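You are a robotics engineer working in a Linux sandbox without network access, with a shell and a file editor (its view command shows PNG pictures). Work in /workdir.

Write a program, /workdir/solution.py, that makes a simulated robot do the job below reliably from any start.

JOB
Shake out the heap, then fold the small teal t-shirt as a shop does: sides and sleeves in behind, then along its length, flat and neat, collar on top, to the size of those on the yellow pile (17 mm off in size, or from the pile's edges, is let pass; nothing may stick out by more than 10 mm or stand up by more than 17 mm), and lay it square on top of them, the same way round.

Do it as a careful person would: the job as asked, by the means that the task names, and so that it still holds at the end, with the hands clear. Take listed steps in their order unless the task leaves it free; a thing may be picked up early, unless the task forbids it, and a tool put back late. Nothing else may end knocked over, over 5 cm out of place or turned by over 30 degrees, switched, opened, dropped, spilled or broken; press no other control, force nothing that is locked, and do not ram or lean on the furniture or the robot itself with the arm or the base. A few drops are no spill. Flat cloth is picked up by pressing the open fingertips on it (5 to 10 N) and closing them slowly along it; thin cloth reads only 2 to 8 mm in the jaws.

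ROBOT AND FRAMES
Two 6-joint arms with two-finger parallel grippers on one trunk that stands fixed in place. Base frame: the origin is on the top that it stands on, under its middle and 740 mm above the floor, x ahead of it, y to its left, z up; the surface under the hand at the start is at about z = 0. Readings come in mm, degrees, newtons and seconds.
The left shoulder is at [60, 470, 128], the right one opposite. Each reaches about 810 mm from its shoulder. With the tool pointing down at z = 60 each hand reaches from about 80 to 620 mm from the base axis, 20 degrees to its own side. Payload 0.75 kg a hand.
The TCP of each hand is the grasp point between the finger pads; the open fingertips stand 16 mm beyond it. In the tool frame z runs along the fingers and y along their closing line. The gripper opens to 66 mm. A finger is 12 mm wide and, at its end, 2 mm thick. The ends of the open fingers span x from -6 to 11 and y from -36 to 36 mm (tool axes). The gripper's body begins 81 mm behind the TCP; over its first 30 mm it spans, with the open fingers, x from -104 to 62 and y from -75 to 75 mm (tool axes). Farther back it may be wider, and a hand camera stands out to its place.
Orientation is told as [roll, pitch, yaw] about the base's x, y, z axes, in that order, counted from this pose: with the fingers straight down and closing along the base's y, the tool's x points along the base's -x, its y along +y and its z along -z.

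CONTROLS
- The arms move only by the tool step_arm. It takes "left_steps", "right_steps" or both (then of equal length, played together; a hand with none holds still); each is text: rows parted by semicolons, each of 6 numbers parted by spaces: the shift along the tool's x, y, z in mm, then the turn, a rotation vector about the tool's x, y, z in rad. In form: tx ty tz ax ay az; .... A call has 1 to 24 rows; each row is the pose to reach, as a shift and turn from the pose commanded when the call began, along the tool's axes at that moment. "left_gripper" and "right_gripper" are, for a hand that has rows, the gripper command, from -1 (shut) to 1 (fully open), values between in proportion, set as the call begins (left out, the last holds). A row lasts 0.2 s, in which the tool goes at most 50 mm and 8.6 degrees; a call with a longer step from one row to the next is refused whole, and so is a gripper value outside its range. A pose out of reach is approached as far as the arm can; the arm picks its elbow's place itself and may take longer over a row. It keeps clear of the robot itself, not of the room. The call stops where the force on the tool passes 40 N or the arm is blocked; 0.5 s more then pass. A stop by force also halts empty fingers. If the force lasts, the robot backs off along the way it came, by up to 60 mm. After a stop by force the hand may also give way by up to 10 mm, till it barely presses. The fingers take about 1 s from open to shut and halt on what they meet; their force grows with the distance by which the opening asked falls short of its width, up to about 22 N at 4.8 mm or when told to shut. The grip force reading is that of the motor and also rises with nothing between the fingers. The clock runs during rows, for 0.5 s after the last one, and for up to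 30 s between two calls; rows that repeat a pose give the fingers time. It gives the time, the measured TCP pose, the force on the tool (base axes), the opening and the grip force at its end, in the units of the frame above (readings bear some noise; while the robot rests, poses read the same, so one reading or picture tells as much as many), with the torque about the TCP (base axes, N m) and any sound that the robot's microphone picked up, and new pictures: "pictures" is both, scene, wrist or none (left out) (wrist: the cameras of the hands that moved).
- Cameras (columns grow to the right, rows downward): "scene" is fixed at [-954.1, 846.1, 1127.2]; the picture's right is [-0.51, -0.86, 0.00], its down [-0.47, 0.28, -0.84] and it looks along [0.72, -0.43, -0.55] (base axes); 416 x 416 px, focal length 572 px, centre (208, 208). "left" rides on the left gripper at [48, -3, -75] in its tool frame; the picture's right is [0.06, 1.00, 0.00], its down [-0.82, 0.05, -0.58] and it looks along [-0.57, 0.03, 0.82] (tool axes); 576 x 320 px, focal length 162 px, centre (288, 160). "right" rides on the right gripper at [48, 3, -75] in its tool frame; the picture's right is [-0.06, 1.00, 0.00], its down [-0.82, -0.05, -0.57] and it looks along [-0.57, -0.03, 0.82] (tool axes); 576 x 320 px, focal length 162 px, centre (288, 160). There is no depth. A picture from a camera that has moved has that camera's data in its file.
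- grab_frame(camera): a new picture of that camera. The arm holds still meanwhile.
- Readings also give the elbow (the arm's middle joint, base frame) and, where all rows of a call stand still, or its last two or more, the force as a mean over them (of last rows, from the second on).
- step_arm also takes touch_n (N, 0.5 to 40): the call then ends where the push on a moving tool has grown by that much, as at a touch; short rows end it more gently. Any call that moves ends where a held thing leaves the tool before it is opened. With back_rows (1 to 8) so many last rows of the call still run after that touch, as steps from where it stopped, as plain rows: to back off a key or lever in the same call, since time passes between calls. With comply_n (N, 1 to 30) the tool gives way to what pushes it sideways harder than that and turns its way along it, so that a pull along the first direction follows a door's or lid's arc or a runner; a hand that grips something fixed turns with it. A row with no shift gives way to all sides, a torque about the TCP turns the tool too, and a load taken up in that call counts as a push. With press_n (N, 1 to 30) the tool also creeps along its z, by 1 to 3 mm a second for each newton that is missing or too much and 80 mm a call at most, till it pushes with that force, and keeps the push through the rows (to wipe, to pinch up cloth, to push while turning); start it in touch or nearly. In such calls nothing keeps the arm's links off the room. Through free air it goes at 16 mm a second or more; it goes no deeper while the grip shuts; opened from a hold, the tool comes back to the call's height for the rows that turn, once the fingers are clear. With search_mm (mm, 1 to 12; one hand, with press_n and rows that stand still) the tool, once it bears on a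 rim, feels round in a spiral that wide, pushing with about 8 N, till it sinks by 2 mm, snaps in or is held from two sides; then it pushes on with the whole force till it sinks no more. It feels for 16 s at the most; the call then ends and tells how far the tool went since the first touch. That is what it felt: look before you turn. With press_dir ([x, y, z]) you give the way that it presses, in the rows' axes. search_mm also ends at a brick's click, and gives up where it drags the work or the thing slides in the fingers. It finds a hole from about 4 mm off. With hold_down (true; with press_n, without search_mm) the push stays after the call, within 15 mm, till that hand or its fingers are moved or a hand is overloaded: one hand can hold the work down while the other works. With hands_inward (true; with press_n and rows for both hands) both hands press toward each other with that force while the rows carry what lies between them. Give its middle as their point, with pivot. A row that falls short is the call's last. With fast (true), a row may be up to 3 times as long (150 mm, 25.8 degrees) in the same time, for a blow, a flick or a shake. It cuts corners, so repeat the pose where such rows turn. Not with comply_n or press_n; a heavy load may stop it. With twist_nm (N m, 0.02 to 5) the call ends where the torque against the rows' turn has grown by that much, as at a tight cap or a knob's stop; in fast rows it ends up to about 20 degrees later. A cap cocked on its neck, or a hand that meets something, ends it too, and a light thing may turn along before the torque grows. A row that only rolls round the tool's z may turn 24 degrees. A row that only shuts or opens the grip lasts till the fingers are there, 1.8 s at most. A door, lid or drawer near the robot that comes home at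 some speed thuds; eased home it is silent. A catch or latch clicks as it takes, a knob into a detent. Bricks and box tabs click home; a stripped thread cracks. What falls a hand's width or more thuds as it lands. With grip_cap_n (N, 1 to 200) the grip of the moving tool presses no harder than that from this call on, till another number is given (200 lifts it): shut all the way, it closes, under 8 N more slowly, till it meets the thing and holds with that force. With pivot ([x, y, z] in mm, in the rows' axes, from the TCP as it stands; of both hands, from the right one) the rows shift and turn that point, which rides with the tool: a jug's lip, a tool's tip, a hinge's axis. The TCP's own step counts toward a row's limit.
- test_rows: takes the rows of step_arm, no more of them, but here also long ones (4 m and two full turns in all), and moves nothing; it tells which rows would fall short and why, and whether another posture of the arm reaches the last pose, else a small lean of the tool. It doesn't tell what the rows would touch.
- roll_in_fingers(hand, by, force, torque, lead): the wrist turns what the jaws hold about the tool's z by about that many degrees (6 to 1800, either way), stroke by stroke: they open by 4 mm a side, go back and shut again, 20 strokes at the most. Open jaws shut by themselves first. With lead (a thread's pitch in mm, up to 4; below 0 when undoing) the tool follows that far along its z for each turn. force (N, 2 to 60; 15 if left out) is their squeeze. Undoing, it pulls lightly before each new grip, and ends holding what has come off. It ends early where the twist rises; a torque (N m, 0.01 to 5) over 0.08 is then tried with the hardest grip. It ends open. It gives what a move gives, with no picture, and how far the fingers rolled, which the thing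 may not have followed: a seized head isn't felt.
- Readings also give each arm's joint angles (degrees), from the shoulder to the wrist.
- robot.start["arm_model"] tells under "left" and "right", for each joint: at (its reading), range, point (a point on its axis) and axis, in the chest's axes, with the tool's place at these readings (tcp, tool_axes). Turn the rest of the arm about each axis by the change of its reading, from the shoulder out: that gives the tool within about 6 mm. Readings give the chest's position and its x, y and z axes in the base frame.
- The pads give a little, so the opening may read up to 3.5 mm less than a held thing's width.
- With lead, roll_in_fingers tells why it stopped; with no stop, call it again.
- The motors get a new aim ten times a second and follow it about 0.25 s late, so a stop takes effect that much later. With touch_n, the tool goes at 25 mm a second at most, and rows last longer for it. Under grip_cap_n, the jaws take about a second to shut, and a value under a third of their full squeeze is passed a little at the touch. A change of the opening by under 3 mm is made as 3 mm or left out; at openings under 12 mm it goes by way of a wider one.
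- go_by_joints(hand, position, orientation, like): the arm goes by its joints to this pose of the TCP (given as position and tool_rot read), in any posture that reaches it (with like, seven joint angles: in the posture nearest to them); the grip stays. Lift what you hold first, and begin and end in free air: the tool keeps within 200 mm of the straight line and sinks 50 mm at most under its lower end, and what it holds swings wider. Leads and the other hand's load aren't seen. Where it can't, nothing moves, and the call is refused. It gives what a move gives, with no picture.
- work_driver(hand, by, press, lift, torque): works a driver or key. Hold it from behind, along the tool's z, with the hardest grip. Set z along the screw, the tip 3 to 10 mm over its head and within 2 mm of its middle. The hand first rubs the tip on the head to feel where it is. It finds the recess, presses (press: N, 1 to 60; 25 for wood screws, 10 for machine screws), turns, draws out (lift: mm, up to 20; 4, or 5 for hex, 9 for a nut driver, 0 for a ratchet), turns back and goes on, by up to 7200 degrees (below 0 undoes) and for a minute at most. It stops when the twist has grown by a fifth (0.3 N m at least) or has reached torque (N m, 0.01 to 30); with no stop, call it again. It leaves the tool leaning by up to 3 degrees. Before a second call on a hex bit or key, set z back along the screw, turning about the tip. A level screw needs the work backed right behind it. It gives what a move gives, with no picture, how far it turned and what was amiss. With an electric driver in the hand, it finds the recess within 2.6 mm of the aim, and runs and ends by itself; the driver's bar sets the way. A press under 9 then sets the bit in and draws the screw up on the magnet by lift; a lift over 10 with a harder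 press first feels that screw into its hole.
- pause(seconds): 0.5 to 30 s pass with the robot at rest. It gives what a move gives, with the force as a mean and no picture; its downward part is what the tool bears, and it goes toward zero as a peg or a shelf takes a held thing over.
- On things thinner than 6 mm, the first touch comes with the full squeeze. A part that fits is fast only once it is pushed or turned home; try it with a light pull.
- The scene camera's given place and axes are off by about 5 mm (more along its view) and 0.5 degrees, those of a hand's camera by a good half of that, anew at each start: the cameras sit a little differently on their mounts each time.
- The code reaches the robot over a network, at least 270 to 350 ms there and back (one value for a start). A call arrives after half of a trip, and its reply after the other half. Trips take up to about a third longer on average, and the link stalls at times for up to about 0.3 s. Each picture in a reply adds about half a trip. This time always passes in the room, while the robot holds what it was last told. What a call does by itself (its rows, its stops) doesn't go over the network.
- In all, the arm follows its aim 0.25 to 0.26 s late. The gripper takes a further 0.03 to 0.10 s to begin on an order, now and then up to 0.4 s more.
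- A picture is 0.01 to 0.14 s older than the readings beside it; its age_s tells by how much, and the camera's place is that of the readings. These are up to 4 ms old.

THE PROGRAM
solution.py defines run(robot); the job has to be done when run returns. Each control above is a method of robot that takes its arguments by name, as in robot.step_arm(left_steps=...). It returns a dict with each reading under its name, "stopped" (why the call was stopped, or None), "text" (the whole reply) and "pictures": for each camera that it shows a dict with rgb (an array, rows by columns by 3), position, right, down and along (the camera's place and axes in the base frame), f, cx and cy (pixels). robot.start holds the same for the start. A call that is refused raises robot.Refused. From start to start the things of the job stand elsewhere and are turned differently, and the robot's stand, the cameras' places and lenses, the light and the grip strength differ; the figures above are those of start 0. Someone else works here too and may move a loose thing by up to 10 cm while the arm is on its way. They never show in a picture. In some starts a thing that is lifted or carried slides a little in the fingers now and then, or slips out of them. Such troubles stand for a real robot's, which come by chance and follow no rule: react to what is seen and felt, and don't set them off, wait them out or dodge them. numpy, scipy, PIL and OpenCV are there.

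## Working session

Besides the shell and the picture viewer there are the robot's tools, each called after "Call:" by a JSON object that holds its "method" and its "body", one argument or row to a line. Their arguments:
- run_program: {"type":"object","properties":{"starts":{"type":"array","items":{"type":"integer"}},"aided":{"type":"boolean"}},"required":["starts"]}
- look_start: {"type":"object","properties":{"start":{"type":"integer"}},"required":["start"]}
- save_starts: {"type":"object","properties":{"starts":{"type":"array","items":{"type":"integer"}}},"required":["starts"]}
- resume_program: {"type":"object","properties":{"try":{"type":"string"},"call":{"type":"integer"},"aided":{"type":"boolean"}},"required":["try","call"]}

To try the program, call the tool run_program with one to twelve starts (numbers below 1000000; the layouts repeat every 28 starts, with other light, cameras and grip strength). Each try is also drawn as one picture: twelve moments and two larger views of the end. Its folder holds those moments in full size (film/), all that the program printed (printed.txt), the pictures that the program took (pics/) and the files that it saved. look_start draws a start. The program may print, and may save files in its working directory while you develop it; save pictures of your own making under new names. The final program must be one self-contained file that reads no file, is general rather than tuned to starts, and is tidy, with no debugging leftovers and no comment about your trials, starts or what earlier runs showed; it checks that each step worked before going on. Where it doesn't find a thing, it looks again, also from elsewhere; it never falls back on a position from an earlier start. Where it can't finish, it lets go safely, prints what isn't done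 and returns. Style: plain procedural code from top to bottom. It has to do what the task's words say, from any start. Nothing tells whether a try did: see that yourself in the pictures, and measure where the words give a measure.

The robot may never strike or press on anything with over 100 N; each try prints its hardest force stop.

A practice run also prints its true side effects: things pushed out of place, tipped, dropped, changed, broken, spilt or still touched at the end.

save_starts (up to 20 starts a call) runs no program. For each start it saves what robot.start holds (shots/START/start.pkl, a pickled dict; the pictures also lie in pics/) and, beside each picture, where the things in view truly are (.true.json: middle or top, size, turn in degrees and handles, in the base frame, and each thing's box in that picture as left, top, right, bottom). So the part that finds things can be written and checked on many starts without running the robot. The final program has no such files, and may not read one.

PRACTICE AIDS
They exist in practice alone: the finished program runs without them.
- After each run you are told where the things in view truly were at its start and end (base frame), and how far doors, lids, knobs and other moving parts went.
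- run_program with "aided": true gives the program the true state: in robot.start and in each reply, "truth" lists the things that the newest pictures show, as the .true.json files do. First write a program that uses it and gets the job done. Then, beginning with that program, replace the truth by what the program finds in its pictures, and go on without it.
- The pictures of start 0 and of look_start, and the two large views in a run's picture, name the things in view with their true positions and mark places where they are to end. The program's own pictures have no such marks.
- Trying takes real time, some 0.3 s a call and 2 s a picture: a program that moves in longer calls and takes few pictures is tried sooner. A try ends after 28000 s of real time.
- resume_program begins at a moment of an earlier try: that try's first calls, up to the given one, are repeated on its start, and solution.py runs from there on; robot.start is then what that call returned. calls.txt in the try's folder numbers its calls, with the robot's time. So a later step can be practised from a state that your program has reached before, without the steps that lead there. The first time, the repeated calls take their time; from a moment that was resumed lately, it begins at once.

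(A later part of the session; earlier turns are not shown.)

View /workdir/v/a.png

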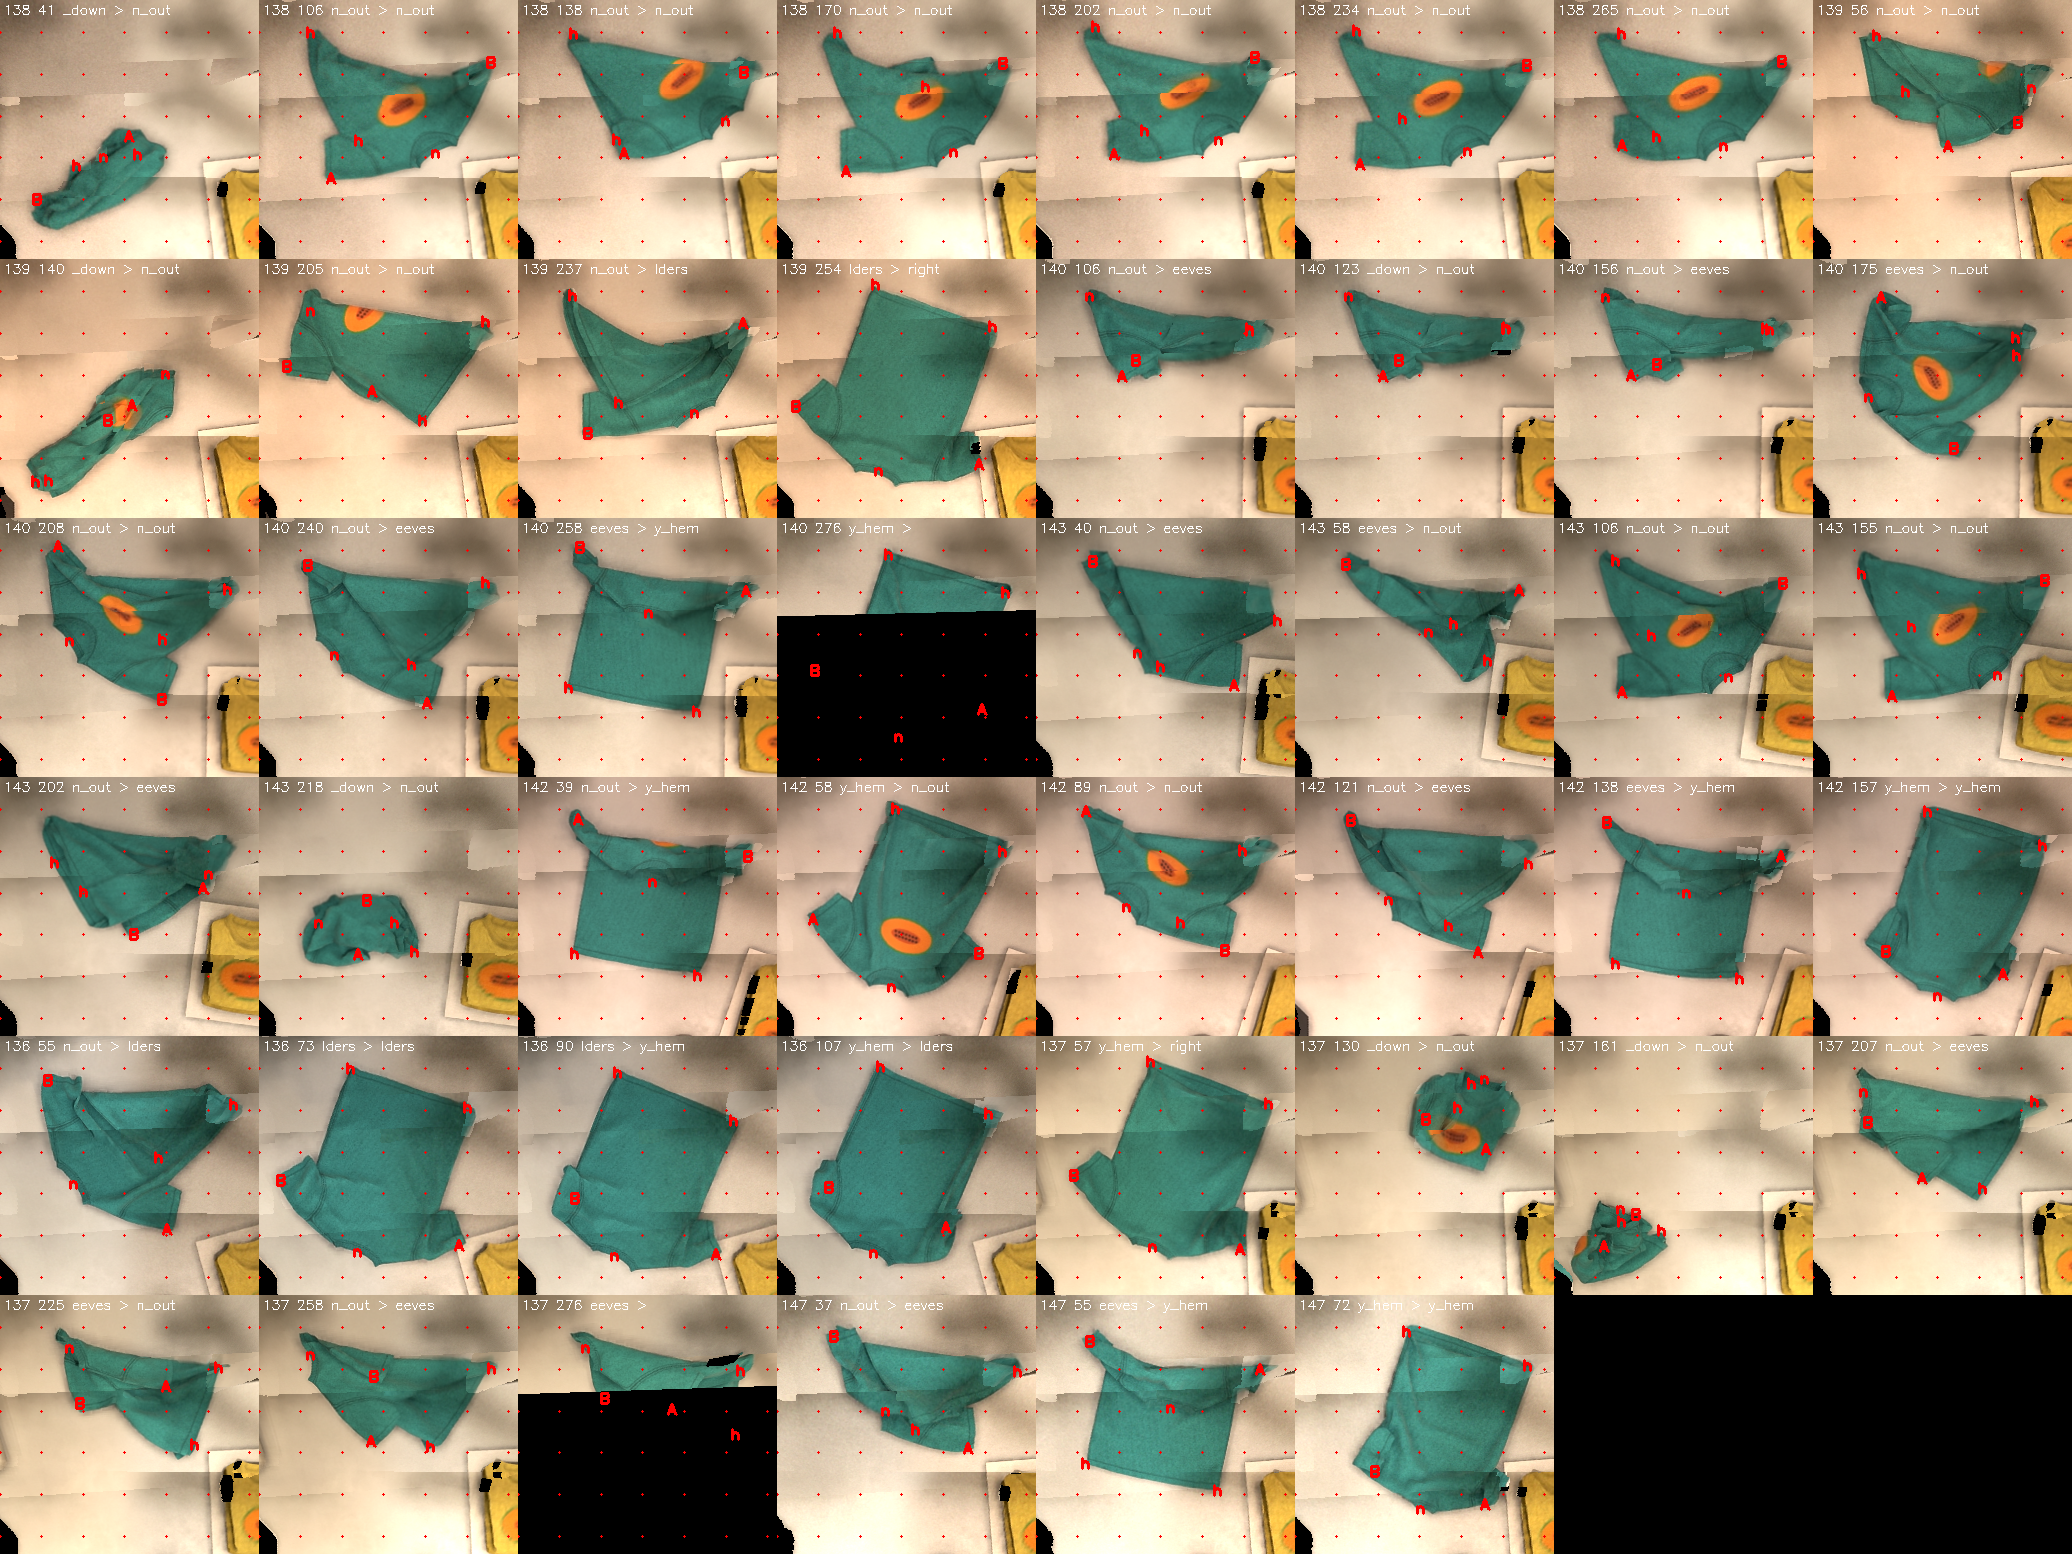

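```bash
cd /workdir; wc -l src/*.py; cat mk.sh; cat src/a_core.py
```

```text
  267 src/a_core.py
  234 src/b_see.py
  241 src/c_hands.py
  203 src/d_survey.py
  210 src/e_spread.py
  212 src/f_fold.py
   55 src/g_run.py
   80 src/z_dev.py
 1502 total
#!/bin/bash
cd /workdir; cat src/[a-y]_*.py "$@" src/z_dev.py > solution.py; python -m py_compile solution.py && wc -l solution.py
"""Shake out a heaped t-shirt, fold it as a shop does and lay it on the pile.

Lengths are mm, angles are degrees. A hand's pose is six numbers: x, y, z of the fingertips, how far
the fingers lean away from the shoulder, how far they lean to the left, and the roll about them.
"""
import cv2
import numpy as np
from scipy.ndimage import map_coordinates
from scipy.optimize import least_squares

HANDS = ("left", "right")
SHOULDER = {"left": np.array([60.0, 470.0, 128.0]), "right": np.array([60.0, -470.0, 128.0])}
UPPER_ARM, FOREARM, WRIST_TO_TCP, TCP_TO_TIP = 306.0, 300.0, 199.7, 16.0
DOWN = np.diag([-1.0, 1.0, -1.0])
X, Y, Z = np.eye(3)

STATE = {}


class Unfinished(Exception):
    """A step of the job could not be done."""


# ---------------------------------------------------------------- geometry

def unit(v):
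    v = np.asarray(v, float)
    return v / (np.linalg.norm(v, axis=-1, keepdims=True) + 1e-9)


def turn(vector):
    """Rotation matrix of a rotation vector in degrees."""
    return cv2.Rodrigues(np.radians(np.asarray(vector, float)))[0]


def rotation_vector(matrix):
    return np.degrees(cv2.Rodrigues(matrix)[0].ravel())


def heading(v):
    return float(np.degrees(np.arctan2(v[1], v[0])))


def toward(angle):
    return np.array([np.cos(np.radians(angle)), np.sin(np.radians(angle))])


def wrap(angle, period=360.0):
    return (angle + period / 2) % period - period / 2


def placed(points, place):
    """Points of a flat thing's own frame in the base frame; place is x, y, heading."""
    return np.asarray(points, float) @ turn(Z * place[2])[:2, :2].T + place[:2]


def local(points, place):
    return (np.asarray(points, float) - place[:2]) @ turn(Z * place[2])[:2, :2]


def raised(points, z):
    points = np.asarray(points, float)
    return np.concatenate([points, np.full(points.shape[:-1] + (1,), float(z))], -1)


def box(length, width):
    return np.array([[1, 1], [1, -1], [-1, -1], [-1, 1]]) * [length / 2, width / 2]


# ---------------------------------------------------------------- the arms

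def frame(hand, pose):
    """TCP and tool axes of a pose."""
    azimuth = heading(pose[:2] - SHOULDER[hand][:2])
    axes = turn(Z * azimuth) @ turn(-Y * pose[3]) @ turn(X * pose[4]) @ DOWN @ turn(Z * pose[5])
    return pose[:3] - TCP_TO_TIP * axes[:, 2], axes


def pose_for(hand, tip, fingers, closing, roll_near=0.0, period=180.0):
    """The pose whose fingers point along one direction and close along another."""
    tip = np.asarray(tip, float)
    d = turn(-Z * heading(tip[:2] - SHOULDER[hand][:2])) @ unit(fingers)
    pose = np.r_[tip, np.degrees(np.arctan2(d[0], -d[2])), np.degrees(np.arcsin(d[1])), 0.0]
    axes = frame(hand, pose)[1]
    roll = np.degrees(np.arctan2(-closing @ axes[:, 0], closing @ axes[:, 1]))
    pose[5] = roll_near + wrap(roll - roll_near, period)
    return pose


def joints(hand, tcp, axes):
    """A point and the axis of each joint, and the bend of the wrist."""
    shoulder = SHOULDER[hand]
    wrist = tcp - WRIST_TO_TCP * axes[:, 2]
    span = np.linalg.norm(wrist - shoulder)
    out = unit(wrist - shoulder)
    side = unit(np.cross(Z, out))
    cos = np.clip((UPPER_ARM ** 2 + span ** 2 - FOREARM ** 2) / (2 * UPPER_ARM * span), -1, 1)
    elbow = shoulder + UPPER_ARM * (cos * out + np.sqrt(1 - cos ** 2) * np.cross(out, side))
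    forearm = unit(wrist - elbow)
    pitch = np.cross(forearm, axes[:, 2])
    pitch = unit(pitch * np.sign(pitch @ side) + 0.01 * side)
    bend = np.degrees(np.arccos(np.clip(forearm @ axes[:, 2], -1, 1)))
    return [(shoulder, Z), (shoulder, side), (elbow, side), (wrist, forearm), (wrist, pitch), (tcp, axes[:, 2])], bend


def near_wall(hand, chain):
    """Whether the right elbow has swung back toward the wall."""
    return hand == "right" and (chain[2][0] - SHOULDER[hand])[:2] @ unit((chain[3][0] - SHOULDER[hand])[:2]) < -42


def off_wall(hand, pose):
    """A pose with the fingers leant so that the elbow keeps off the wall."""
    while pose[3] > -45 and near_wall(hand, joints(hand, *frame(hand, pose))[0]):
        pose = pose - [0, 0, 0, 1, 0, 0]
    return pose


def reachable(hand, pose):
    chain, bend = joints(hand, *frame(hand, pose))
    wrist = chain[3][0] - SHOULDER[hand]
    in_front = wrist[:2] @ unit(pose[:2] - SHOULDER[hand][:2]) > 70
    return in_front and 180 < np.linalg.norm(wrist) < 580 and bend < 122 and not near_wall(hand, chain)


def eased(hand, tip, closing, fingers, roll_near, period):
    """The pose nearest to the one asked that the arm reaches with ease by leaning the fingers, or None."""
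    tip = np.asarray(tip, float)
    side = unit(np.cross(Z, tip - SHOULDER[hand]))
    closing = side if closing is None else np.r_[closing, 0.0][:3]
    for lean in sorted(range(-45, 101, 3), key=abs):
        pose = pose_for(hand, tip, turn(-side * lean) @ unit(fingers), closing, roll_near, period)
        if reachable(hand, pose):
            return pose
    return None


def easy_pose(hand, tip, closing=None, fingers=-Z, roll_near=0.0, period=180.0):
    pose = eased(hand, tip, closing, fingers, roll_near, period)
    if pose is None:
        raise Unfinished("a place lies out of the %s hand's reach" % hand)
    return pose


def shifted(hand, pose, by):
    """A pose moved elsewhere, turned as little as may be."""
    axes = frame(hand, pose)[1]
    return easy_pose(hand, pose[:3] + by, axes[:, 1], axes[:, 2], pose[5])


def joint_error(chain, offsets):
    """Rotation and shift from where the motors read the hand to where it is."""
    spin, shift = np.eye(3), np.zeros(3)
    for (point, axis), angle in zip(chain, offsets):
        step = turn(axis * angle)
        shift = shift + spin @ (point - step @ point)
        spin = spin @ step
    return spin, shift


def reading(hand, reply):
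    roll, pitch, yaw = reply[hand + "_tool_rot"]
    return np.array(reply[hand + "_position"], float), turn(Z * yaw) @ turn(Y * pitch) @ turn(X * roll) @ DOWN


def where(hand):
    """The pose that a hand has got to."""
    tcp, axes = reading(hand, STATE["reply"])
    spin, shift = joint_error(joints(hand, tcp, axes)[0], STATE["offsets"][hand])
    tcp, axes = spin @ tcp + shift, spin @ axes
    return pose_for(hand, tcp + TCP_TO_TIP * axes[:, 2], axes[:, 2], axes[:, 1], STATE["pose"][hand][5], 360.0)


def command_for(hand, pose):
    """What the motors must read for a pose. A nearly straight wrist is kept in the arm's plane."""
    goal, goal_axes = frame(hand, pose)
    share = np.clip((joints(hand, goal, goal_axes)[1] - 15) / 15, 0, 1)
    tcp, axes = goal, goal_axes
    for _ in range(3):
        spin, shift = joint_error(joints(hand, tcp, axes)[0], STATE["offsets"][hand])
        tip = spin.T @ (pose[:3] - shift)
        plain = frame(hand, np.r_[tip, pose[3:]])[1]
        axes = turn(share * rotation_vector(spin.T @ goal_axes @ plain.T)) @ plain
        tcp = tip - TCP_TO_TIP * axes[:, 2]
    return tcp, axes


def resync(hand):
    STATE["command"][hand] = reading(hand, STATE["reply"])
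    STATE["pose"][hand] = where(hand)


def row_text(hand, commands):
    tcp, axes = STATE["command"][hand]
    rows = [np.r_[axes.T @ (p - tcp), np.radians(rotation_vector(axes.T @ r))] for p, r in commands]
    return ";".join(" ".join("%.5f" % v for v in row) for row in rows)


def plan(routes, step=45.0, swivel=7.5):
    """Cut the hands' routes into rows; the hands pass their waypoints together."""
    now = {hand: STATE["pose"][hand] for hand in routes}
    last = {hand: STATE["command"][hand] for hand in routes}
    rows = {hand: [] for hand in routes}
    for i in range(max(len(route) for route in routes.values())):
        goal = {hand: np.array(route[min(i, len(route) - 1)], float) for hand, route in routes.items()}
        count = 1
        while True:
            part, excess = {}, 0.0
            for hand in routes:
                poses = [off_wall(hand, pose) for pose in np.linspace(now[hand], goal[hand], count + 1)[1:]]
                part[hand] = [(pose, command_for(hand, pose)) for pose in poses]
                chain = [last[hand]] + [command for _, command in part[hand]]
                for (p, r), (q, s) in zip(chain, chain[1:]):
                    excess = max(excess, np.linalg.norm(q - p) / step, np.linalg.norm(rotation_vector(r.T @ s)) / swivel)
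            if excess <= 1:
                break
            if count > 150:
                raise Unfinished("no smooth way for the hand")
            count = max(count + 1, int(count * min(excess, 8)))
        for hand in routes:
            rows[hand] += part[hand]
            last[hand] = part[hand][-1][1]
        now = goal
    return rows


def move(routes, grip=None, step=45.0, swivel=7.5, rest=0, **options):
    """Take each hand through its waypoints. Tells whether the whole way was gone."""
    routes = {hand: np.atleast_2d(np.array(route, float)) for hand, route in routes.items()}
    rows = plan(routes, step, swivel)
    rows = {hand: part + [part[-1]] * rest for hand, part in rows.items()}
    count = len(next(iter(rows.values())))
    for first in range(0, count, 24):
        arguments = dict(options)
        if first + 24 < count:
            arguments.pop("pictures", None)
        for hand, part in rows.items():
            arguments[hand + "_steps"] = row_text(hand, [command for _, command in part[first:first + 24]])
            if grip is not None and first == 0:
                arguments[hand + "_gripper"] = grip
        reply = STATE["reply"] = STATE["robot"].step_arm(**arguments)
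        cut_short = bool(reply["stopped"]) or any("out of reach" in key for key in reply)
        for hand, part in rows.items():
            pose, (tcp, axes) = part[first:first + 24][-1]
            crept = ((reading(hand, reply)[0] - tcp) @ axes[:, 2] + 3) * axes[:, 2] * ("press_n" in options)
            STATE["pose"][hand], STATE["command"][hand] = pose + np.r_[crept, 0, 0, 0], (tcp + crept, axes)
            if cut_short:
                resync(hand)
        if cut_short:
            return False
    return True


def jaws(width):
    """Gripper command for an opening."""
    return width / 33.0 - 1.0


def stay(hands, **options):
    return move({hand: STATE["pose"][hand] for hand in hands}, **options)


def begin(robot):
    STATE.update(robot=robot, reply=robot.start, misses=0, command={}, pose={hand: np.zeros(6) for hand in HANDS},
                 offsets={hand: np.zeros(6) for hand in HANDS}, mount={hand: np.zeros(6) for hand in HANDS})
    for hand in HANDS:
        resync(hand)
```

```bash
cd /workdir; cat src/b_see.py
```

```text
# ---------------------------------------------------------------- pictures

PILE_SIZE, PILE_TOP = np.array([229.0, 189.0]), 50.0
BOARD_SIZE, BOARD_TOP = np.array([280.0, 240.0]), 8.0
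BASKET_SIZE, BASKET_TOP = np.array([300.0, 146.0]), 90.0
FINGER_CORNERS = np.array([[9.2, -33.5, 16.0], [9.2, 33.5, 16.0]])


def colours(rgb):
    """Masks of the teal cloth, its orange print, the yellow pile and the black robot."""
    r, g, b = cv2.GaussianBlur(rgb.astype(np.float32), (0, 0), 0.8).transpose(2, 0, 1)
    teal = (g - r) / (g + r + 20) > 0.06
    warm = (r - b) / (r + 20) > 0.55
    orange = warm & (g < 0.58 * r)
    return {"teal": teal, "orange": orange, "yellow": warm & ~orange, "dark": ~teal & (np.maximum(r, g) < 50)}


def view_of(hand, reply):
    picture = reply["pictures"][hand]
    tcp, axes = reading(hand, reply)
    view = dict(picture, hand=hand, tcp=tcp, axes=axes, chain=joints(hand, tcp, axes)[0], **colours(picture["rgb"]))
    view["eye"], view["sight"] = camera_place(view, STATE["offsets"][hand], STATE["mount"][hand])
    return view


def camera_place(view, offsets, mount):
    spin, shift = joint_error(view["chain"], offsets)
    sight = turn(view["axes"] @ mount[:3]) @ np.stack([view["right"], view["down"], view["along"]], 1)
    return spin @ (view["position"] + view["axes"] @ mount[3:]) + shift, spin @ sight


def project(view, points, place=None):
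    """Pixel columns and rows of points; those behind the camera land far outside."""
    eye, sight = place or (view["eye"], view["sight"])
    d = (points - eye) @ sight
    pixels = view["f"] * d[..., :2] / np.maximum(d[..., 2:], 1.0) + [view["cx"] - 0.5, view["cy"] - 0.5]
    return np.where(d[..., 2:] > 10, np.clip(pixels, -999, 9999), -999.0)


def sample(image, pixels, outside=0.0):
    """An image's values at a table of pixels."""
    return cv2.remap(image.astype(np.float32), pixels.astype(np.float32), None, cv2.INTER_LINEAR,
                     borderMode=cv2.BORDER_CONSTANT, borderValue=outside)


def grown(mask, size):
    return cv2.dilate(mask.astype(np.uint8), np.ones((size, size), np.uint8)) > 0


def grid(low, high, cell):
    """Table of x, y points; rows run along x."""
    return np.stack(np.meshgrid(np.arange(low[0], high[0], cell), np.arange(low[1], high[1], cell), indexing="ij"), -1)


def drawn(polygon, points):
    """Mask of a polygon on a grid."""
    cell = points[1, 0, 0] - points[0, 0, 0]
    mask = np.zeros(points.shape[:2], np.uint8)
    corners = np.round((np.asarray(polygon) - points[0, 0])[:, ::-1] / cell * 16).astype(np.int32)
    return cv2.fillPoly(mask, [corners], 1, shift=4).astype(np.float32)


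def rough_pile(views):
    """Place of the pile from its colours; the print lies away from the collar."""
    points, patch = grid((-200, -600), (600, 300), 6.0), grid((-168, -168), (169, 169), 6.0)
    body, emblem = 0.0, 0.0
    for view in views:
        pixels = project(view, raised(points, PILE_TOP - 5))
        pile = view["yellow"] | view["orange"]
        body = body + sample(np.where(pile, 1.0, np.where(view["dark"], 0.0, -0.7)), pixels)
        emblem = emblem + sample(view["orange"], pixels)
    best, place = 0.0, None
    for angle in range(-180, 180, 4):
        here = np.array([0.0, 0.0, angle])
        score = (cv2.filter2D(body, -1, drawn(placed(box(*PILE_SIZE), here), patch))
                 + cv2.filter2D(emblem, -1, drawn(placed(box(90, 130) - [50, 0], here), patch)))
        if score.max() > best:
            best, place = score.max(), np.r_[points.reshape(-1, 2)[score.argmax()], angle]
    return place if best * 36 > 0.4 * PILE_SIZE.prod() else None


def find_basket(views):
    """Place of the basket, from its bright rim and the dark line at its foot."""
    points, patch = grid((60, 260), (680, 720), 3.0), grid((-180, -180), (181, 181), 3.0)
    bright, dark = 0.0, 0.0
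    for view in views:
        fine, wide = (cv2.GaussianBlur(np.log(view["rgb"].astype(np.float32).mean(2) + 8), (0, 0), blur) for blur in (0.8, 3))
        free = ~grown(view["dark"] | view["teal"], 11)
        ridges, edges = np.clip(fine - wide, -0.08, 0.08) * free, np.minimum(np.hypot(*np.gradient(fine)), 0.04) * free
        bright = bright + sample(ridges + edges / 2, project(view, raised(points, BASKET_TOP)))
        dark = dark - sample(ridges, project(view, raised(points, 0)))
    best, place = -np.inf, None
    for angle in range(-40, 41, 2):
        outer, inner, foot = (drawn(placed(shape, np.array([0.0, 0.0, angle])), patch) for shape in
                              (box(*BASKET_SIZE + 2), box(*BASKET_SIZE - 10), box(240, 6) - [0, BASKET_SIZE[1] / 2]))
        score = cv2.filter2D(bright, -1, outer - inner) + cv2.filter2D(dark, -1, foot)
        if score.max() > best:
            best, place = score.max(), np.r_[points.reshape(-1, 2)[score.argmax()], angle]
    return place


# ---------------------------------------------------------------- calibration

def finger_corners(views):
    """Pixels of the open fingers' tips, which stay dark in all pictures of a hand."""
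    bright = np.percentile([view["rgb"].mean(2) for view in views], 70, axis=0)
    bright = cv2.resize(cv2.GaussianBlur(bright.astype(np.float32), (0, 0), 0.6), None, fx=4, fy=4)
    corners = []
    for column, inward in ((232, 1), (343, -1)):
        window = bright[4 * 105:4 * 150, 4 * (column - 22):4 * (column + 22)]
        rows, columns = np.nonzero(window < np.mean(np.percentile(window, [3, 70])))
        i = np.argmax(0.6 * inward * columns - rows)
        corners.append([column - 22 + (columns[i] - 1.5) / 4, 105 + (rows[i] - 1.5) / 4])
    return np.array(corners)


def landmarks(room):
    """Points on the edges of the board and of the table: where, along what, toward the bright side."""
    front, left, back = room[5:8]
    board = raised(placed(box(*room[3:5]), room[:3]), BOARD_TOP)
    table = raised([[front, -560], [front, left], [back, left], [back, -560]], 0.0) @ turn(Z * room[8]).T
    edges = [(board[i - 1], board[i], 30) for i in range(4)] + [(table[i], table[i + 1], 60) for i in range(3)]
    points = np.vstack([a + (b - a) * np.linspace(0.05, 0.95, n)[:, None] for a, b, n in edges])
    along = np.vstack([np.tile(unit(b - a), (n, 1)) for a, b, n in edges])
    return points, along, np.cross(along, Z), np.repeat(np.arange(7), [n for _, _, n in edges])


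def edge_strengths(view, points, along, inward, offsets):
    """How much brighter the picture gets across each edge point, at some pixel offsets."""
    if "shade" not in view:
        view["shade"] = np.log(cv2.GaussianBlur(view["rgb"][..., 2].astype(np.float32), (0, 0), 0.7) + 8)
        view["busy"] = grown(view["teal"] | view["yellow"] | view["orange"] | view["dark"], 5)
    pixels = project(view, points)
    tangent = unit(project(view, points + along) - pixels)
    normal = tangent[:, ::-1] * [-1, 1]
    normal *= np.sign(((project(view, points + inward) - pixels) * normal).sum(1))[:, None]
    line = pixels[:, None] + offsets[None, :, None] * normal[:, None]
    strength = sum(sample(view["shade"], line + (normal + k * tangent)[:, None], np.nan)
                   - sample(view["shade"], line + (k * tangent - normal)[:, None], np.nan) for k in (-2, 0, 2)) / 3
    strength[(sample(view["busy"], line, 1.0) > 0) | np.isnan(strength)] = -1
    return pixels, normal, strength


def edge_matches(view, room, reach, edges):
    points, along, inward, edge = landmarks(room)
    offsets = np.arange(-reach, reach + 0.1, 0.5)
    pixels, normal, strength = edge_strengths(view, points, along, inward, offsets)
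    peak = np.clip(strength.argmax(1), 1, len(offsets) - 2)
    before, top, after = (strength[np.arange(len(peak)), peak + k] for k in (-1, 0, 1))
    good = (top > 0.04) & (top >= before) & (top >= after) & (np.minimum(before, after) > 0) & (edge < edges)
    good &= strength[:, len(offsets) // 2] > -1
    shift = offsets[peak] + 0.25 * (before - after) / np.minimum(before - 2 * top + after, -1e-6)
    return np.nonzero(good)[0], (pixels + shift[:, None] * normal)[good], normal[good]


def scan_table(views, room):
    """Put the table's edges where the pictures agree on them."""
    for k, values in ((5, np.arange(-260, 20, 5)), (6, np.arange(540, 760, 5)), (7, np.arange(620, 900, 5))):
        scores = []
        for value in values:
            room[k] = value
            points, along, inward, edge = landmarks(room)
            mine = edge == k - 1
            scores.append(sum(np.clip(edge_strengths(view, points[mine], along[mine], inward[mine],
                                                     np.arange(-2.0, 3))[2].max(1), 0, 0.2).sum() for view in views))
        room[k] = values[np.argmax(np.convolve(scores, [1, 2, 3, 2, 1], "same"))]


def on_plane(view, pixels, height, place=None):
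    """Where the rays through some pixels meet a level plane."""
    eye, sight = place or (view["eye"], view["sight"])
    rays = raised((pixels - [view["cx"] - 0.5, view["cy"] - 0.5]) / view["f"], 1.0) @ sight.T
    return (eye + rays * (height - eye[2]) / np.minimum(rays[:, 2:], -0.01))[:, :2]


def pile_rim(view, pile):
    """Some pixels on the rim of the yellow pile."""
    yellow = cv2.morphologyEx(view["yellow"].astype(np.uint8), cv2.MORPH_OPEN, np.ones((3, 3))) > 0
    pixels = np.argwhere(yellow & grown(~yellow & ~view["orange"], 3))[::6, ::-1]
    return pixels[np.linalg.norm(on_plane(view, pixels, 35) - pile[:2], axis=1) < 260]


def calibrate(views, pile):
    """Find the joints' offsets and the cameras' mounts that make all pictures agree. Tells whether they do.

    First the yellow cloth is brought within the pile's outline, then the edges are matched ever more closely.
    """
    tips = {hand: finger_corners([view for view in views if view["hand"] == hand]) for hand in HANDS}
    rims = [pile_rim(view, pile) for view in views]
    prior = np.r_[np.zeros(24), pile, BOARD_SIZE, -100, 625, 750, 0]
    spread = np.r_[np.tile([1.3, 0.8, 1.0, 2.5, 1.8, 2.5, 0.3, 0.3, 0.3, 3, 3, 3], 2), 40, 40, 8, 1, 1, 200, 200, 200, 0.3]
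    value = prior.copy()

    def place_of(view, value):
        mine = value[12 * HANDS.index(view["hand"]):][:12]
        return camera_place(view, mine[:6], mine[6:])

    def misfit(value, matches):
        if matches:
            points = landmarks(value[24:])[0]
            parts = [((project(view, points[index], place_of(view, value)) - pixels) * normal).sum(1)
                     for view, (index, pixels, normal) in zip(views, matches)]
        else:
            spots = np.vstack([on_plane(view, pixels, 35, place_of(view, value)) for view, pixels in zip(views, rims)])
            parts = [np.maximum(np.abs(local(spots, value[24:27])) - PILE_SIZE / 2 + 8, 0).ravel()]
        for k, hand in enumerate(HANDS):
            view = next(view for view in views if view["hand"] == hand)
            place = camera_place(view, np.zeros(6), value[12 * k + 6:12 * k + 12])
            parts.append((project(view, view["tcp"] + FINGER_CORNERS @ view["axes"].T, place) - tips[hand]).ravel())
        return np.concatenate(parts)

    for stage, reach in enumerate((90, 40, 14, 8, 14, 8, 5, 3, 2.5)):
        if stage == 4:
            scan_table(views, value[24:])
        matches = [edge_matches(view, value[24:], reach, 4 if stage < 4 else 7) for view in views if stage > 1]
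        for _ in range(3):
            error = misfit(value, matches)
            slope = np.stack([(misfit(value + 1e-3 * spread * e, matches) - error) * 1e3 for e in np.eye(len(value))], 1)
            weight = 1 / (1 + (5 * error / reach) ** 2) / np.clip(reach / 2, 1.5, 10) ** 2
            weight[-8:] = 2 / (1 + (error[-8:] / 4) ** 2)
            value -= spread * np.linalg.solve(slope.T @ (slope * weight[:, None]) + np.eye(len(value)),
                                              slope.T @ (weight * error) + (value - prior) / spread)
        for view in views:
            view["eye"], view["sight"] = place_of(view, value)
    owners = np.repeat([view["hand"] for view in views], [len(match[0]) for match in matches])
    if min(np.sum(np.abs(error[:-8][owners == hand]) < 1) for hand in HANDS) < 24 * len(views):
        for view in views:
            view["eye"], view["sight"] = place_of(view, prior)
        return False
    for k, hand in enumerate(HANDS):
        STATE["offsets"][hand], STATE["mount"][hand] = value[12 * k:12 * k + 6], value[12 * k + 6:12 * k + 12]
    say("room", value[24:])
    return True
```

```bash
cd /workdir; cat src/c_hands.py
```

```text
# ---------------------------------------------------------------- handling cloth

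PARK = {"left": [330, 400, 280, 0, 0, 0], "right": [330, -300, 280, 0, 0, 0]}
OWN_SIDE = {"left": 1, "right": -1}
HAND_BALLS = np.array([[0, 52, -95, 25], [0, -52, -95, 25], [-80, 0, -105, 28], [45, 0, -90, 22],
                       [0, 25, -45, 20], [0, -25, -45, 20]])
MAST_BALLS = np.vstack([np.linspace([0, 0, 100, 18], [-160, 0, 570, 18], 16), [[0, 0, 20, 50], [0, 0, 60, 38]]])


class Setback(Exception):
    """A step went wrong in a way that a fresh try may mend."""


class Missed(Setback):
    """The fingers shut without cloth; the shirt still lies much as it did."""


def balls(hand, pose):
    """An arm as balls: x, y, z, radius."""
    tcp, axes = frame(hand, pose)
    chain = joints(hand, tcp, axes)[0]
    links = np.vstack([np.linspace(chain[2][0], chain[3][0], 8), np.linspace(chain[3][0], tcp - 100 * axes[:, 2], 4)])
    return np.vstack([np.c_[links, np.full(12, 36)], np.c_[tcp + HAND_BALLS[:, :3] @ axes.T, HAND_BALLS[:, 3]]])


def gap(a, b):
    return (np.linalg.norm(a[:, None, :3] - b[None, :, :3], axis=-1) - a[:, None, 3] - b[None, :, 3]).min()


def room_gap(arm):
    """How far an arm stays from the mast, the table, the pile and the basket."""
    over_pile = (np.abs(local(arm[:, :2], STATE["pile"])) < PILE_SIZE / 2 + arm[:, 3:]).all(1)
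    over_basket = (np.abs(local(arm[:, :2], STATE["basket"])) < BASKET_SIZE / 2 + [35, 15] + arm[:, 3:]).all(1)
    ground = np.where(over_basket, BASKET_TOP, np.where(over_pile, PILE_TOP, 0.0))
    return min(gap(arm, MAST_BALLS) - 15, (arm[:, 2] - arm[:, 3] - ground).min())


def on_board(points, margin):
    return (np.abs(local(points, STATE["pile"])) < BOARD_SIZE / 2 + margin).all(-1)


def pinch_choices(hand, grip, scoop, slack):
    """Poses that can pinch at a grip, each with its cost and its balls, the best first.

    The finger outside the cloth's edge must be the lower one, so that it gets all layers.
    Close to its shoulder an arm is too stiff to press gently.
    """
    if np.linalg.norm(grip["point"] - SHOULDER[hand][:2]) < 235:
        return []
    swing = [heading(grip.get(key, grip["point"]) - SHOULDER[hand][:2]) for key in ("point", "end")]
    choices, spin = [], grip.get("spin", 0) + swing[0] - swing[1]
    for swivel in np.unique([0, -slack, slack, -slack / 2, slack / 2]):
        inward = np.r_[toward(heading(grip["inward"]) + swivel), 0]
        for sense in grip.get("senses", (1, -1)):
            for lean in range(-45, 46, 9):
                for cant in grip.get("cants", (2, 6, 14, 22, 30)):
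                    fingers = turn(inward * lean) @ turn(np.cross(inward, Z) * cant) @ -Z
                    pose = pose_for(hand, np.r_[grip["point"] - 22 * inward[:2], 0], fingers, sense * inward, 0.0, 360.0)
                    rolls = np.abs([pose[5], pose[5] - spin])
                    if rolls.max() < 155 and reachable(hand, pose) and joints(hand, *frame(hand, pose))[1] > 24:
                        arm = balls(hand, pose)
                        cost = abs(swivel) / 10 + (lean / 20) ** 2 + abs(cant - scoop) / 8 + (cant < 5) + rolls.mean() / 100
                        if room_gap(arm) > 8:
                            choices.append((cost, pose, arm))
    return sorted(choices, key=lambda choice: choice[0])


def pinch_poses(grips, scoop=6, slack=15):
    """Poses for the grips of one or two hands that keep them apart, or None."""
    choices = [pinch_choices(hand, grip, scoop, slack)[:80] for hand, grip in grips.items()]
    if len(choices) == 1:
        teams = [(choice,) for choice in choices[0]]
    else:
        teams = sorted(((a, b) for a in choices[0] for b in choices[1]), key=lambda team: team[0][0] + team[1][0])
    for team in teams:
        if len(team) == 1 or gap(team[0][2], team[1][2]) > 20:
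            return {hand: choice[1] for hand, choice in zip(grips, team)}
    return None


def holding(hand):
    return 0.6 < STATE["reply"][hand + "_opening"] < 19


def go(routes, **options):
    """A move through free air."""
    if not move(routes, **options):
        raise Setback("a hand was stopped on its way")


def carry(routes, **options):
    """A move with cloth in the hands."""
    if not (move(routes, **options) and all(holding(hand) for hand in routes)):
        raise Setback("the cloth slipped from a hand")


def nip(grips, poses, width):
    """Press the open fingers on the cloth and shut them, the outer one sweeping the edge up to the inner one.

    The soft arms stick on the table, so they are first pushed until the fingers slide.
    """
    starts, sweeps, inward = {}, {}, {hand: np.r_[grip["inward"], 0, 0, 0, 0] for hand, grip in grips.items()}
    for hand, grip in grips.items():
        closing = frame(hand, poses[hand])[1][:, 1] * width / 2
        sweeps[hand] = np.r_[closing[:2] * np.sign(closing[:2] @ grip["inward"]), min(0, 1 - abs(closing[2])), 0, 0, 0]
        starts[hand] = np.r_[grip["point"] - sweeps[hand][:2], abs(closing[2]), poses[hand][3:]]
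    near = {hand: shifted(hand, start - 5 * inward[hand], 30 * Z) for hand, start in starts.items()}
    move(near, grip=jaws(width), step=30, rest=1)
    lag = {hand: np.clip(near[hand][:3] - where(hand)[:3], -25, 25) for hand in grips}
    move({hand: start - 4 * inward[hand] + np.r_[lag[hand] + 3 * Z, 0, 0, 0] for hand, start in starts.items()}, step=16, rest=1)
    for k in range(4):
        now = {hand: where(hand) for hand in grips}
        short = {hand: (starts[hand] - now[hand]) @ inward[hand] for hand in grips}
        if k and max(short.values()) < 2.5 and max(heights[hand] - now[hand][2] for hand in grips) < 5:
            break
        heights = {hand: now[hand][2] for hand in grips}
        for hand in grips:
            grips[hand].setdefault("held", now[hand][:2] + sweeps[hand][:2])
        move({hand: STATE["pose"][hand] + inward[hand] * np.clip((1 + 0.7 * k) * short[hand], 0, 8) for hand in grips}, press_n=6, rest=2)
    move({hand: STATE["pose"][hand] + sweeps[hand] for hand in grips}, grip=-1, press_n=6, step=7, rest=3)


def pinch(options, width=38, scoop=6, slack=15):
    """Pinch the cloth at the first set of grips that the hands can get at, if possible beside the board.

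    A grip is the point where the fingers are to meet and the way from the cloth's edge inward.
    After a miss the fingers reach farther in.
    """
    def meets_board(grips):
        return any(on_board([grip["point"], grip["point"] - (width + 5) * grip["inward"]], 8).any() for grip in grips.values())

    for grips in sorted(options, key=meets_board):
        poses = pinch_poses(grips, scoop, slack)
        if poses:
            break
    else:
        raise Setback("the hands cannot get at the cloth")
    farther = 5 * min(STATE["misses"], 2)
    grips = {hand: grip | {"point": grip["point"] + farther * grip["inward"]} for hand, grip in grips.items()}
    idle = {hand: PARK[hand] for hand in HANDS if hand not in grips and not holding(hand)}
    go({hand: shifted(hand, pose, Z * 130) for hand, pose in poses.items()} | idle, grip=jaws(width + farther))
    nip(grips, poses, width + farther)
    if not all(holding(hand) for hand in grips):
        say("MISSED", *[hand for hand in grips if not holding(hand)])
        STATE["misses"] += 1
        let_go({hand: -15 * grip["inward"] for hand, grip in grips.items()})
        raise Missed("the fingers caught no cloth")
    STATE["misses"] = 0
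    return grips


def settle(goals):
    """Make up for the lag of the soft joints, so that the hands come to rest where they should."""
    for _ in range(2):
        errors = {hand: goal[:3] - where(hand)[:3] for hand, goal in goals.items()}
        if np.abs(list(errors.values())).max() > 3:
            carry({hand: STATE["pose"][hand] + np.r_[np.clip(0.8 * error, -10, 10), 0, 0, 0] for hand, error in errors.items()}, rest=1)


def let_go(ways, away=None):
    """Open the fingers a little, comb the held edge down by drawing each hand its way, and take the hands up or away."""
    stay(ways, grip=jaws(22), rest=1)
    go({hand: shifted(hand, STATE["pose"][hand], np.r_[way, 9]) for hand, way in ways.items()}, step=14)
    go(away or {hand: shifted(hand, STATE["pose"][hand], Z * 125) for hand in ways})


def pair_poses(station, width, spreads, back):
    """Poses of two hands side by side that lean apart and back, and how clear they keep."""
    facing, poses = toward(station[3]), {}
    for (hand, side), spread in zip(OWN_SIDE.items(), spreads):
        outward = side * toward(station[3] + 90)
        fingers = np.r_[-np.tan(np.radians(spread)) * outward - np.tan(np.radians(back)) * facing, -1]
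        poses[hand] = eased(hand, np.r_[station[:2] + outward * width / 2, station[2]], side * facing, fingers,
                            side * 20 - station[3], 360.0)
        if poses[hand] is None:
            return None, -1.0
    arms = [balls(hand, pose) for hand, pose in poses.items()]
    bend = min(joints(hand, *frame(hand, pose))[1] for hand, pose in poses.items())
    return poses, min(gap(*arms), gap(np.vstack(arms), MAST_BALLS) - 10,
                      max(min(2 * (bend - 12), room_gap(np.vstack(arms)) + 10), 1))


def pair(stations, width):
    """Routes for two hands side by side; a station is x, y, z of their middle and the way they face."""
    best, routes = 0.0, None
    for left, right, back in sorted(np.ndindex(9, 4, 4), key=lambda leans: np.linalg.norm(np.multiply(leans, [1, 1, 2]))):
        poses, least = [], np.inf
        for station in np.array(stations, float):
            found, clearance = pair_poses(station, width, (8 * left, 8 * right), 12 * back)
            poses, least = poses + [found], min(least, clearance)
            if least <= best:
                break
        if least > best:
            best, routes = least, {hand: [pose[hand] for pose in poses] for hand in HANDS}
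        if best > 20:
            break
    if routes is None:
        raise Unfinished("the hands cannot carry the shirt there together")
    return routes


def pair_freely(stations, width):
    """Routes for two hands side by side that lean no more than each station needs."""
    routes = [pair([station], width) for station in stations]
    return {hand: [route[hand][0] for route in routes] for hand in HANDS}


def shake(routes):
    """Jerk the hands up and down between two poses each, and end at the first."""
    carry({hand: route[0] for hand, route in routes.items()})
    carry({hand: [low, low, high, high] * 3 for hand, (high, low) in routes.items()}, fast=True, step=100, swivel=22, rest=2)


def pair_grips(points, inward):
    """Grips for two hands side by side, the left at the first point."""
    ahead = np.sign(toward(heading(points[0] - points[1]) - 90) @ inward)
    return {hand: {"point": point, "inward": inward, "senses": [OWN_SIDE[hand] * ahead]} for hand, point in zip(HANDS, points)}


def held_at():
    """The middle between the hands, how far apart they are and the way they face."""
    left, right = (where(hand)[:2] for hand in HANDS)
    return (left + right) / 2, np.linalg.norm(left - right), wrap(heading(left - right) - 90)


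def put_down():
    """Lower whatever the hands still hold to the free part of the table, let go and draw back."""
    held = [hand for hand in HANDS if holding(hand)]
    for hand in HANDS:
        if hand not in held:
            move({hand: STATE["pose"][hand]}, grip=jaws(30))
            move({hand: [shifted(hand, STATE["pose"][hand], Z * max(0, 160 - STATE["pose"][hand][2])), PARK[hand]]})
    if len(held) == 2:
        move(pair([(330, 110, max(where("left")[2], 200), 0), (400, 110, 35, 0)], held_at()[1]))
    elif held:
        hand, height = held[0], max(where(held[0])[2], 200)
        move({hand: [easy_pose(hand, [330, 100, z], roll_near=STATE["pose"][hand][5] / 3) for z in (height, 50)]})
    if held:
        stay(held, grip=jaws(30), rest=1)
        move({hand: shifted(hand, STATE["pose"][hand], Z * 150) for hand in held})
```

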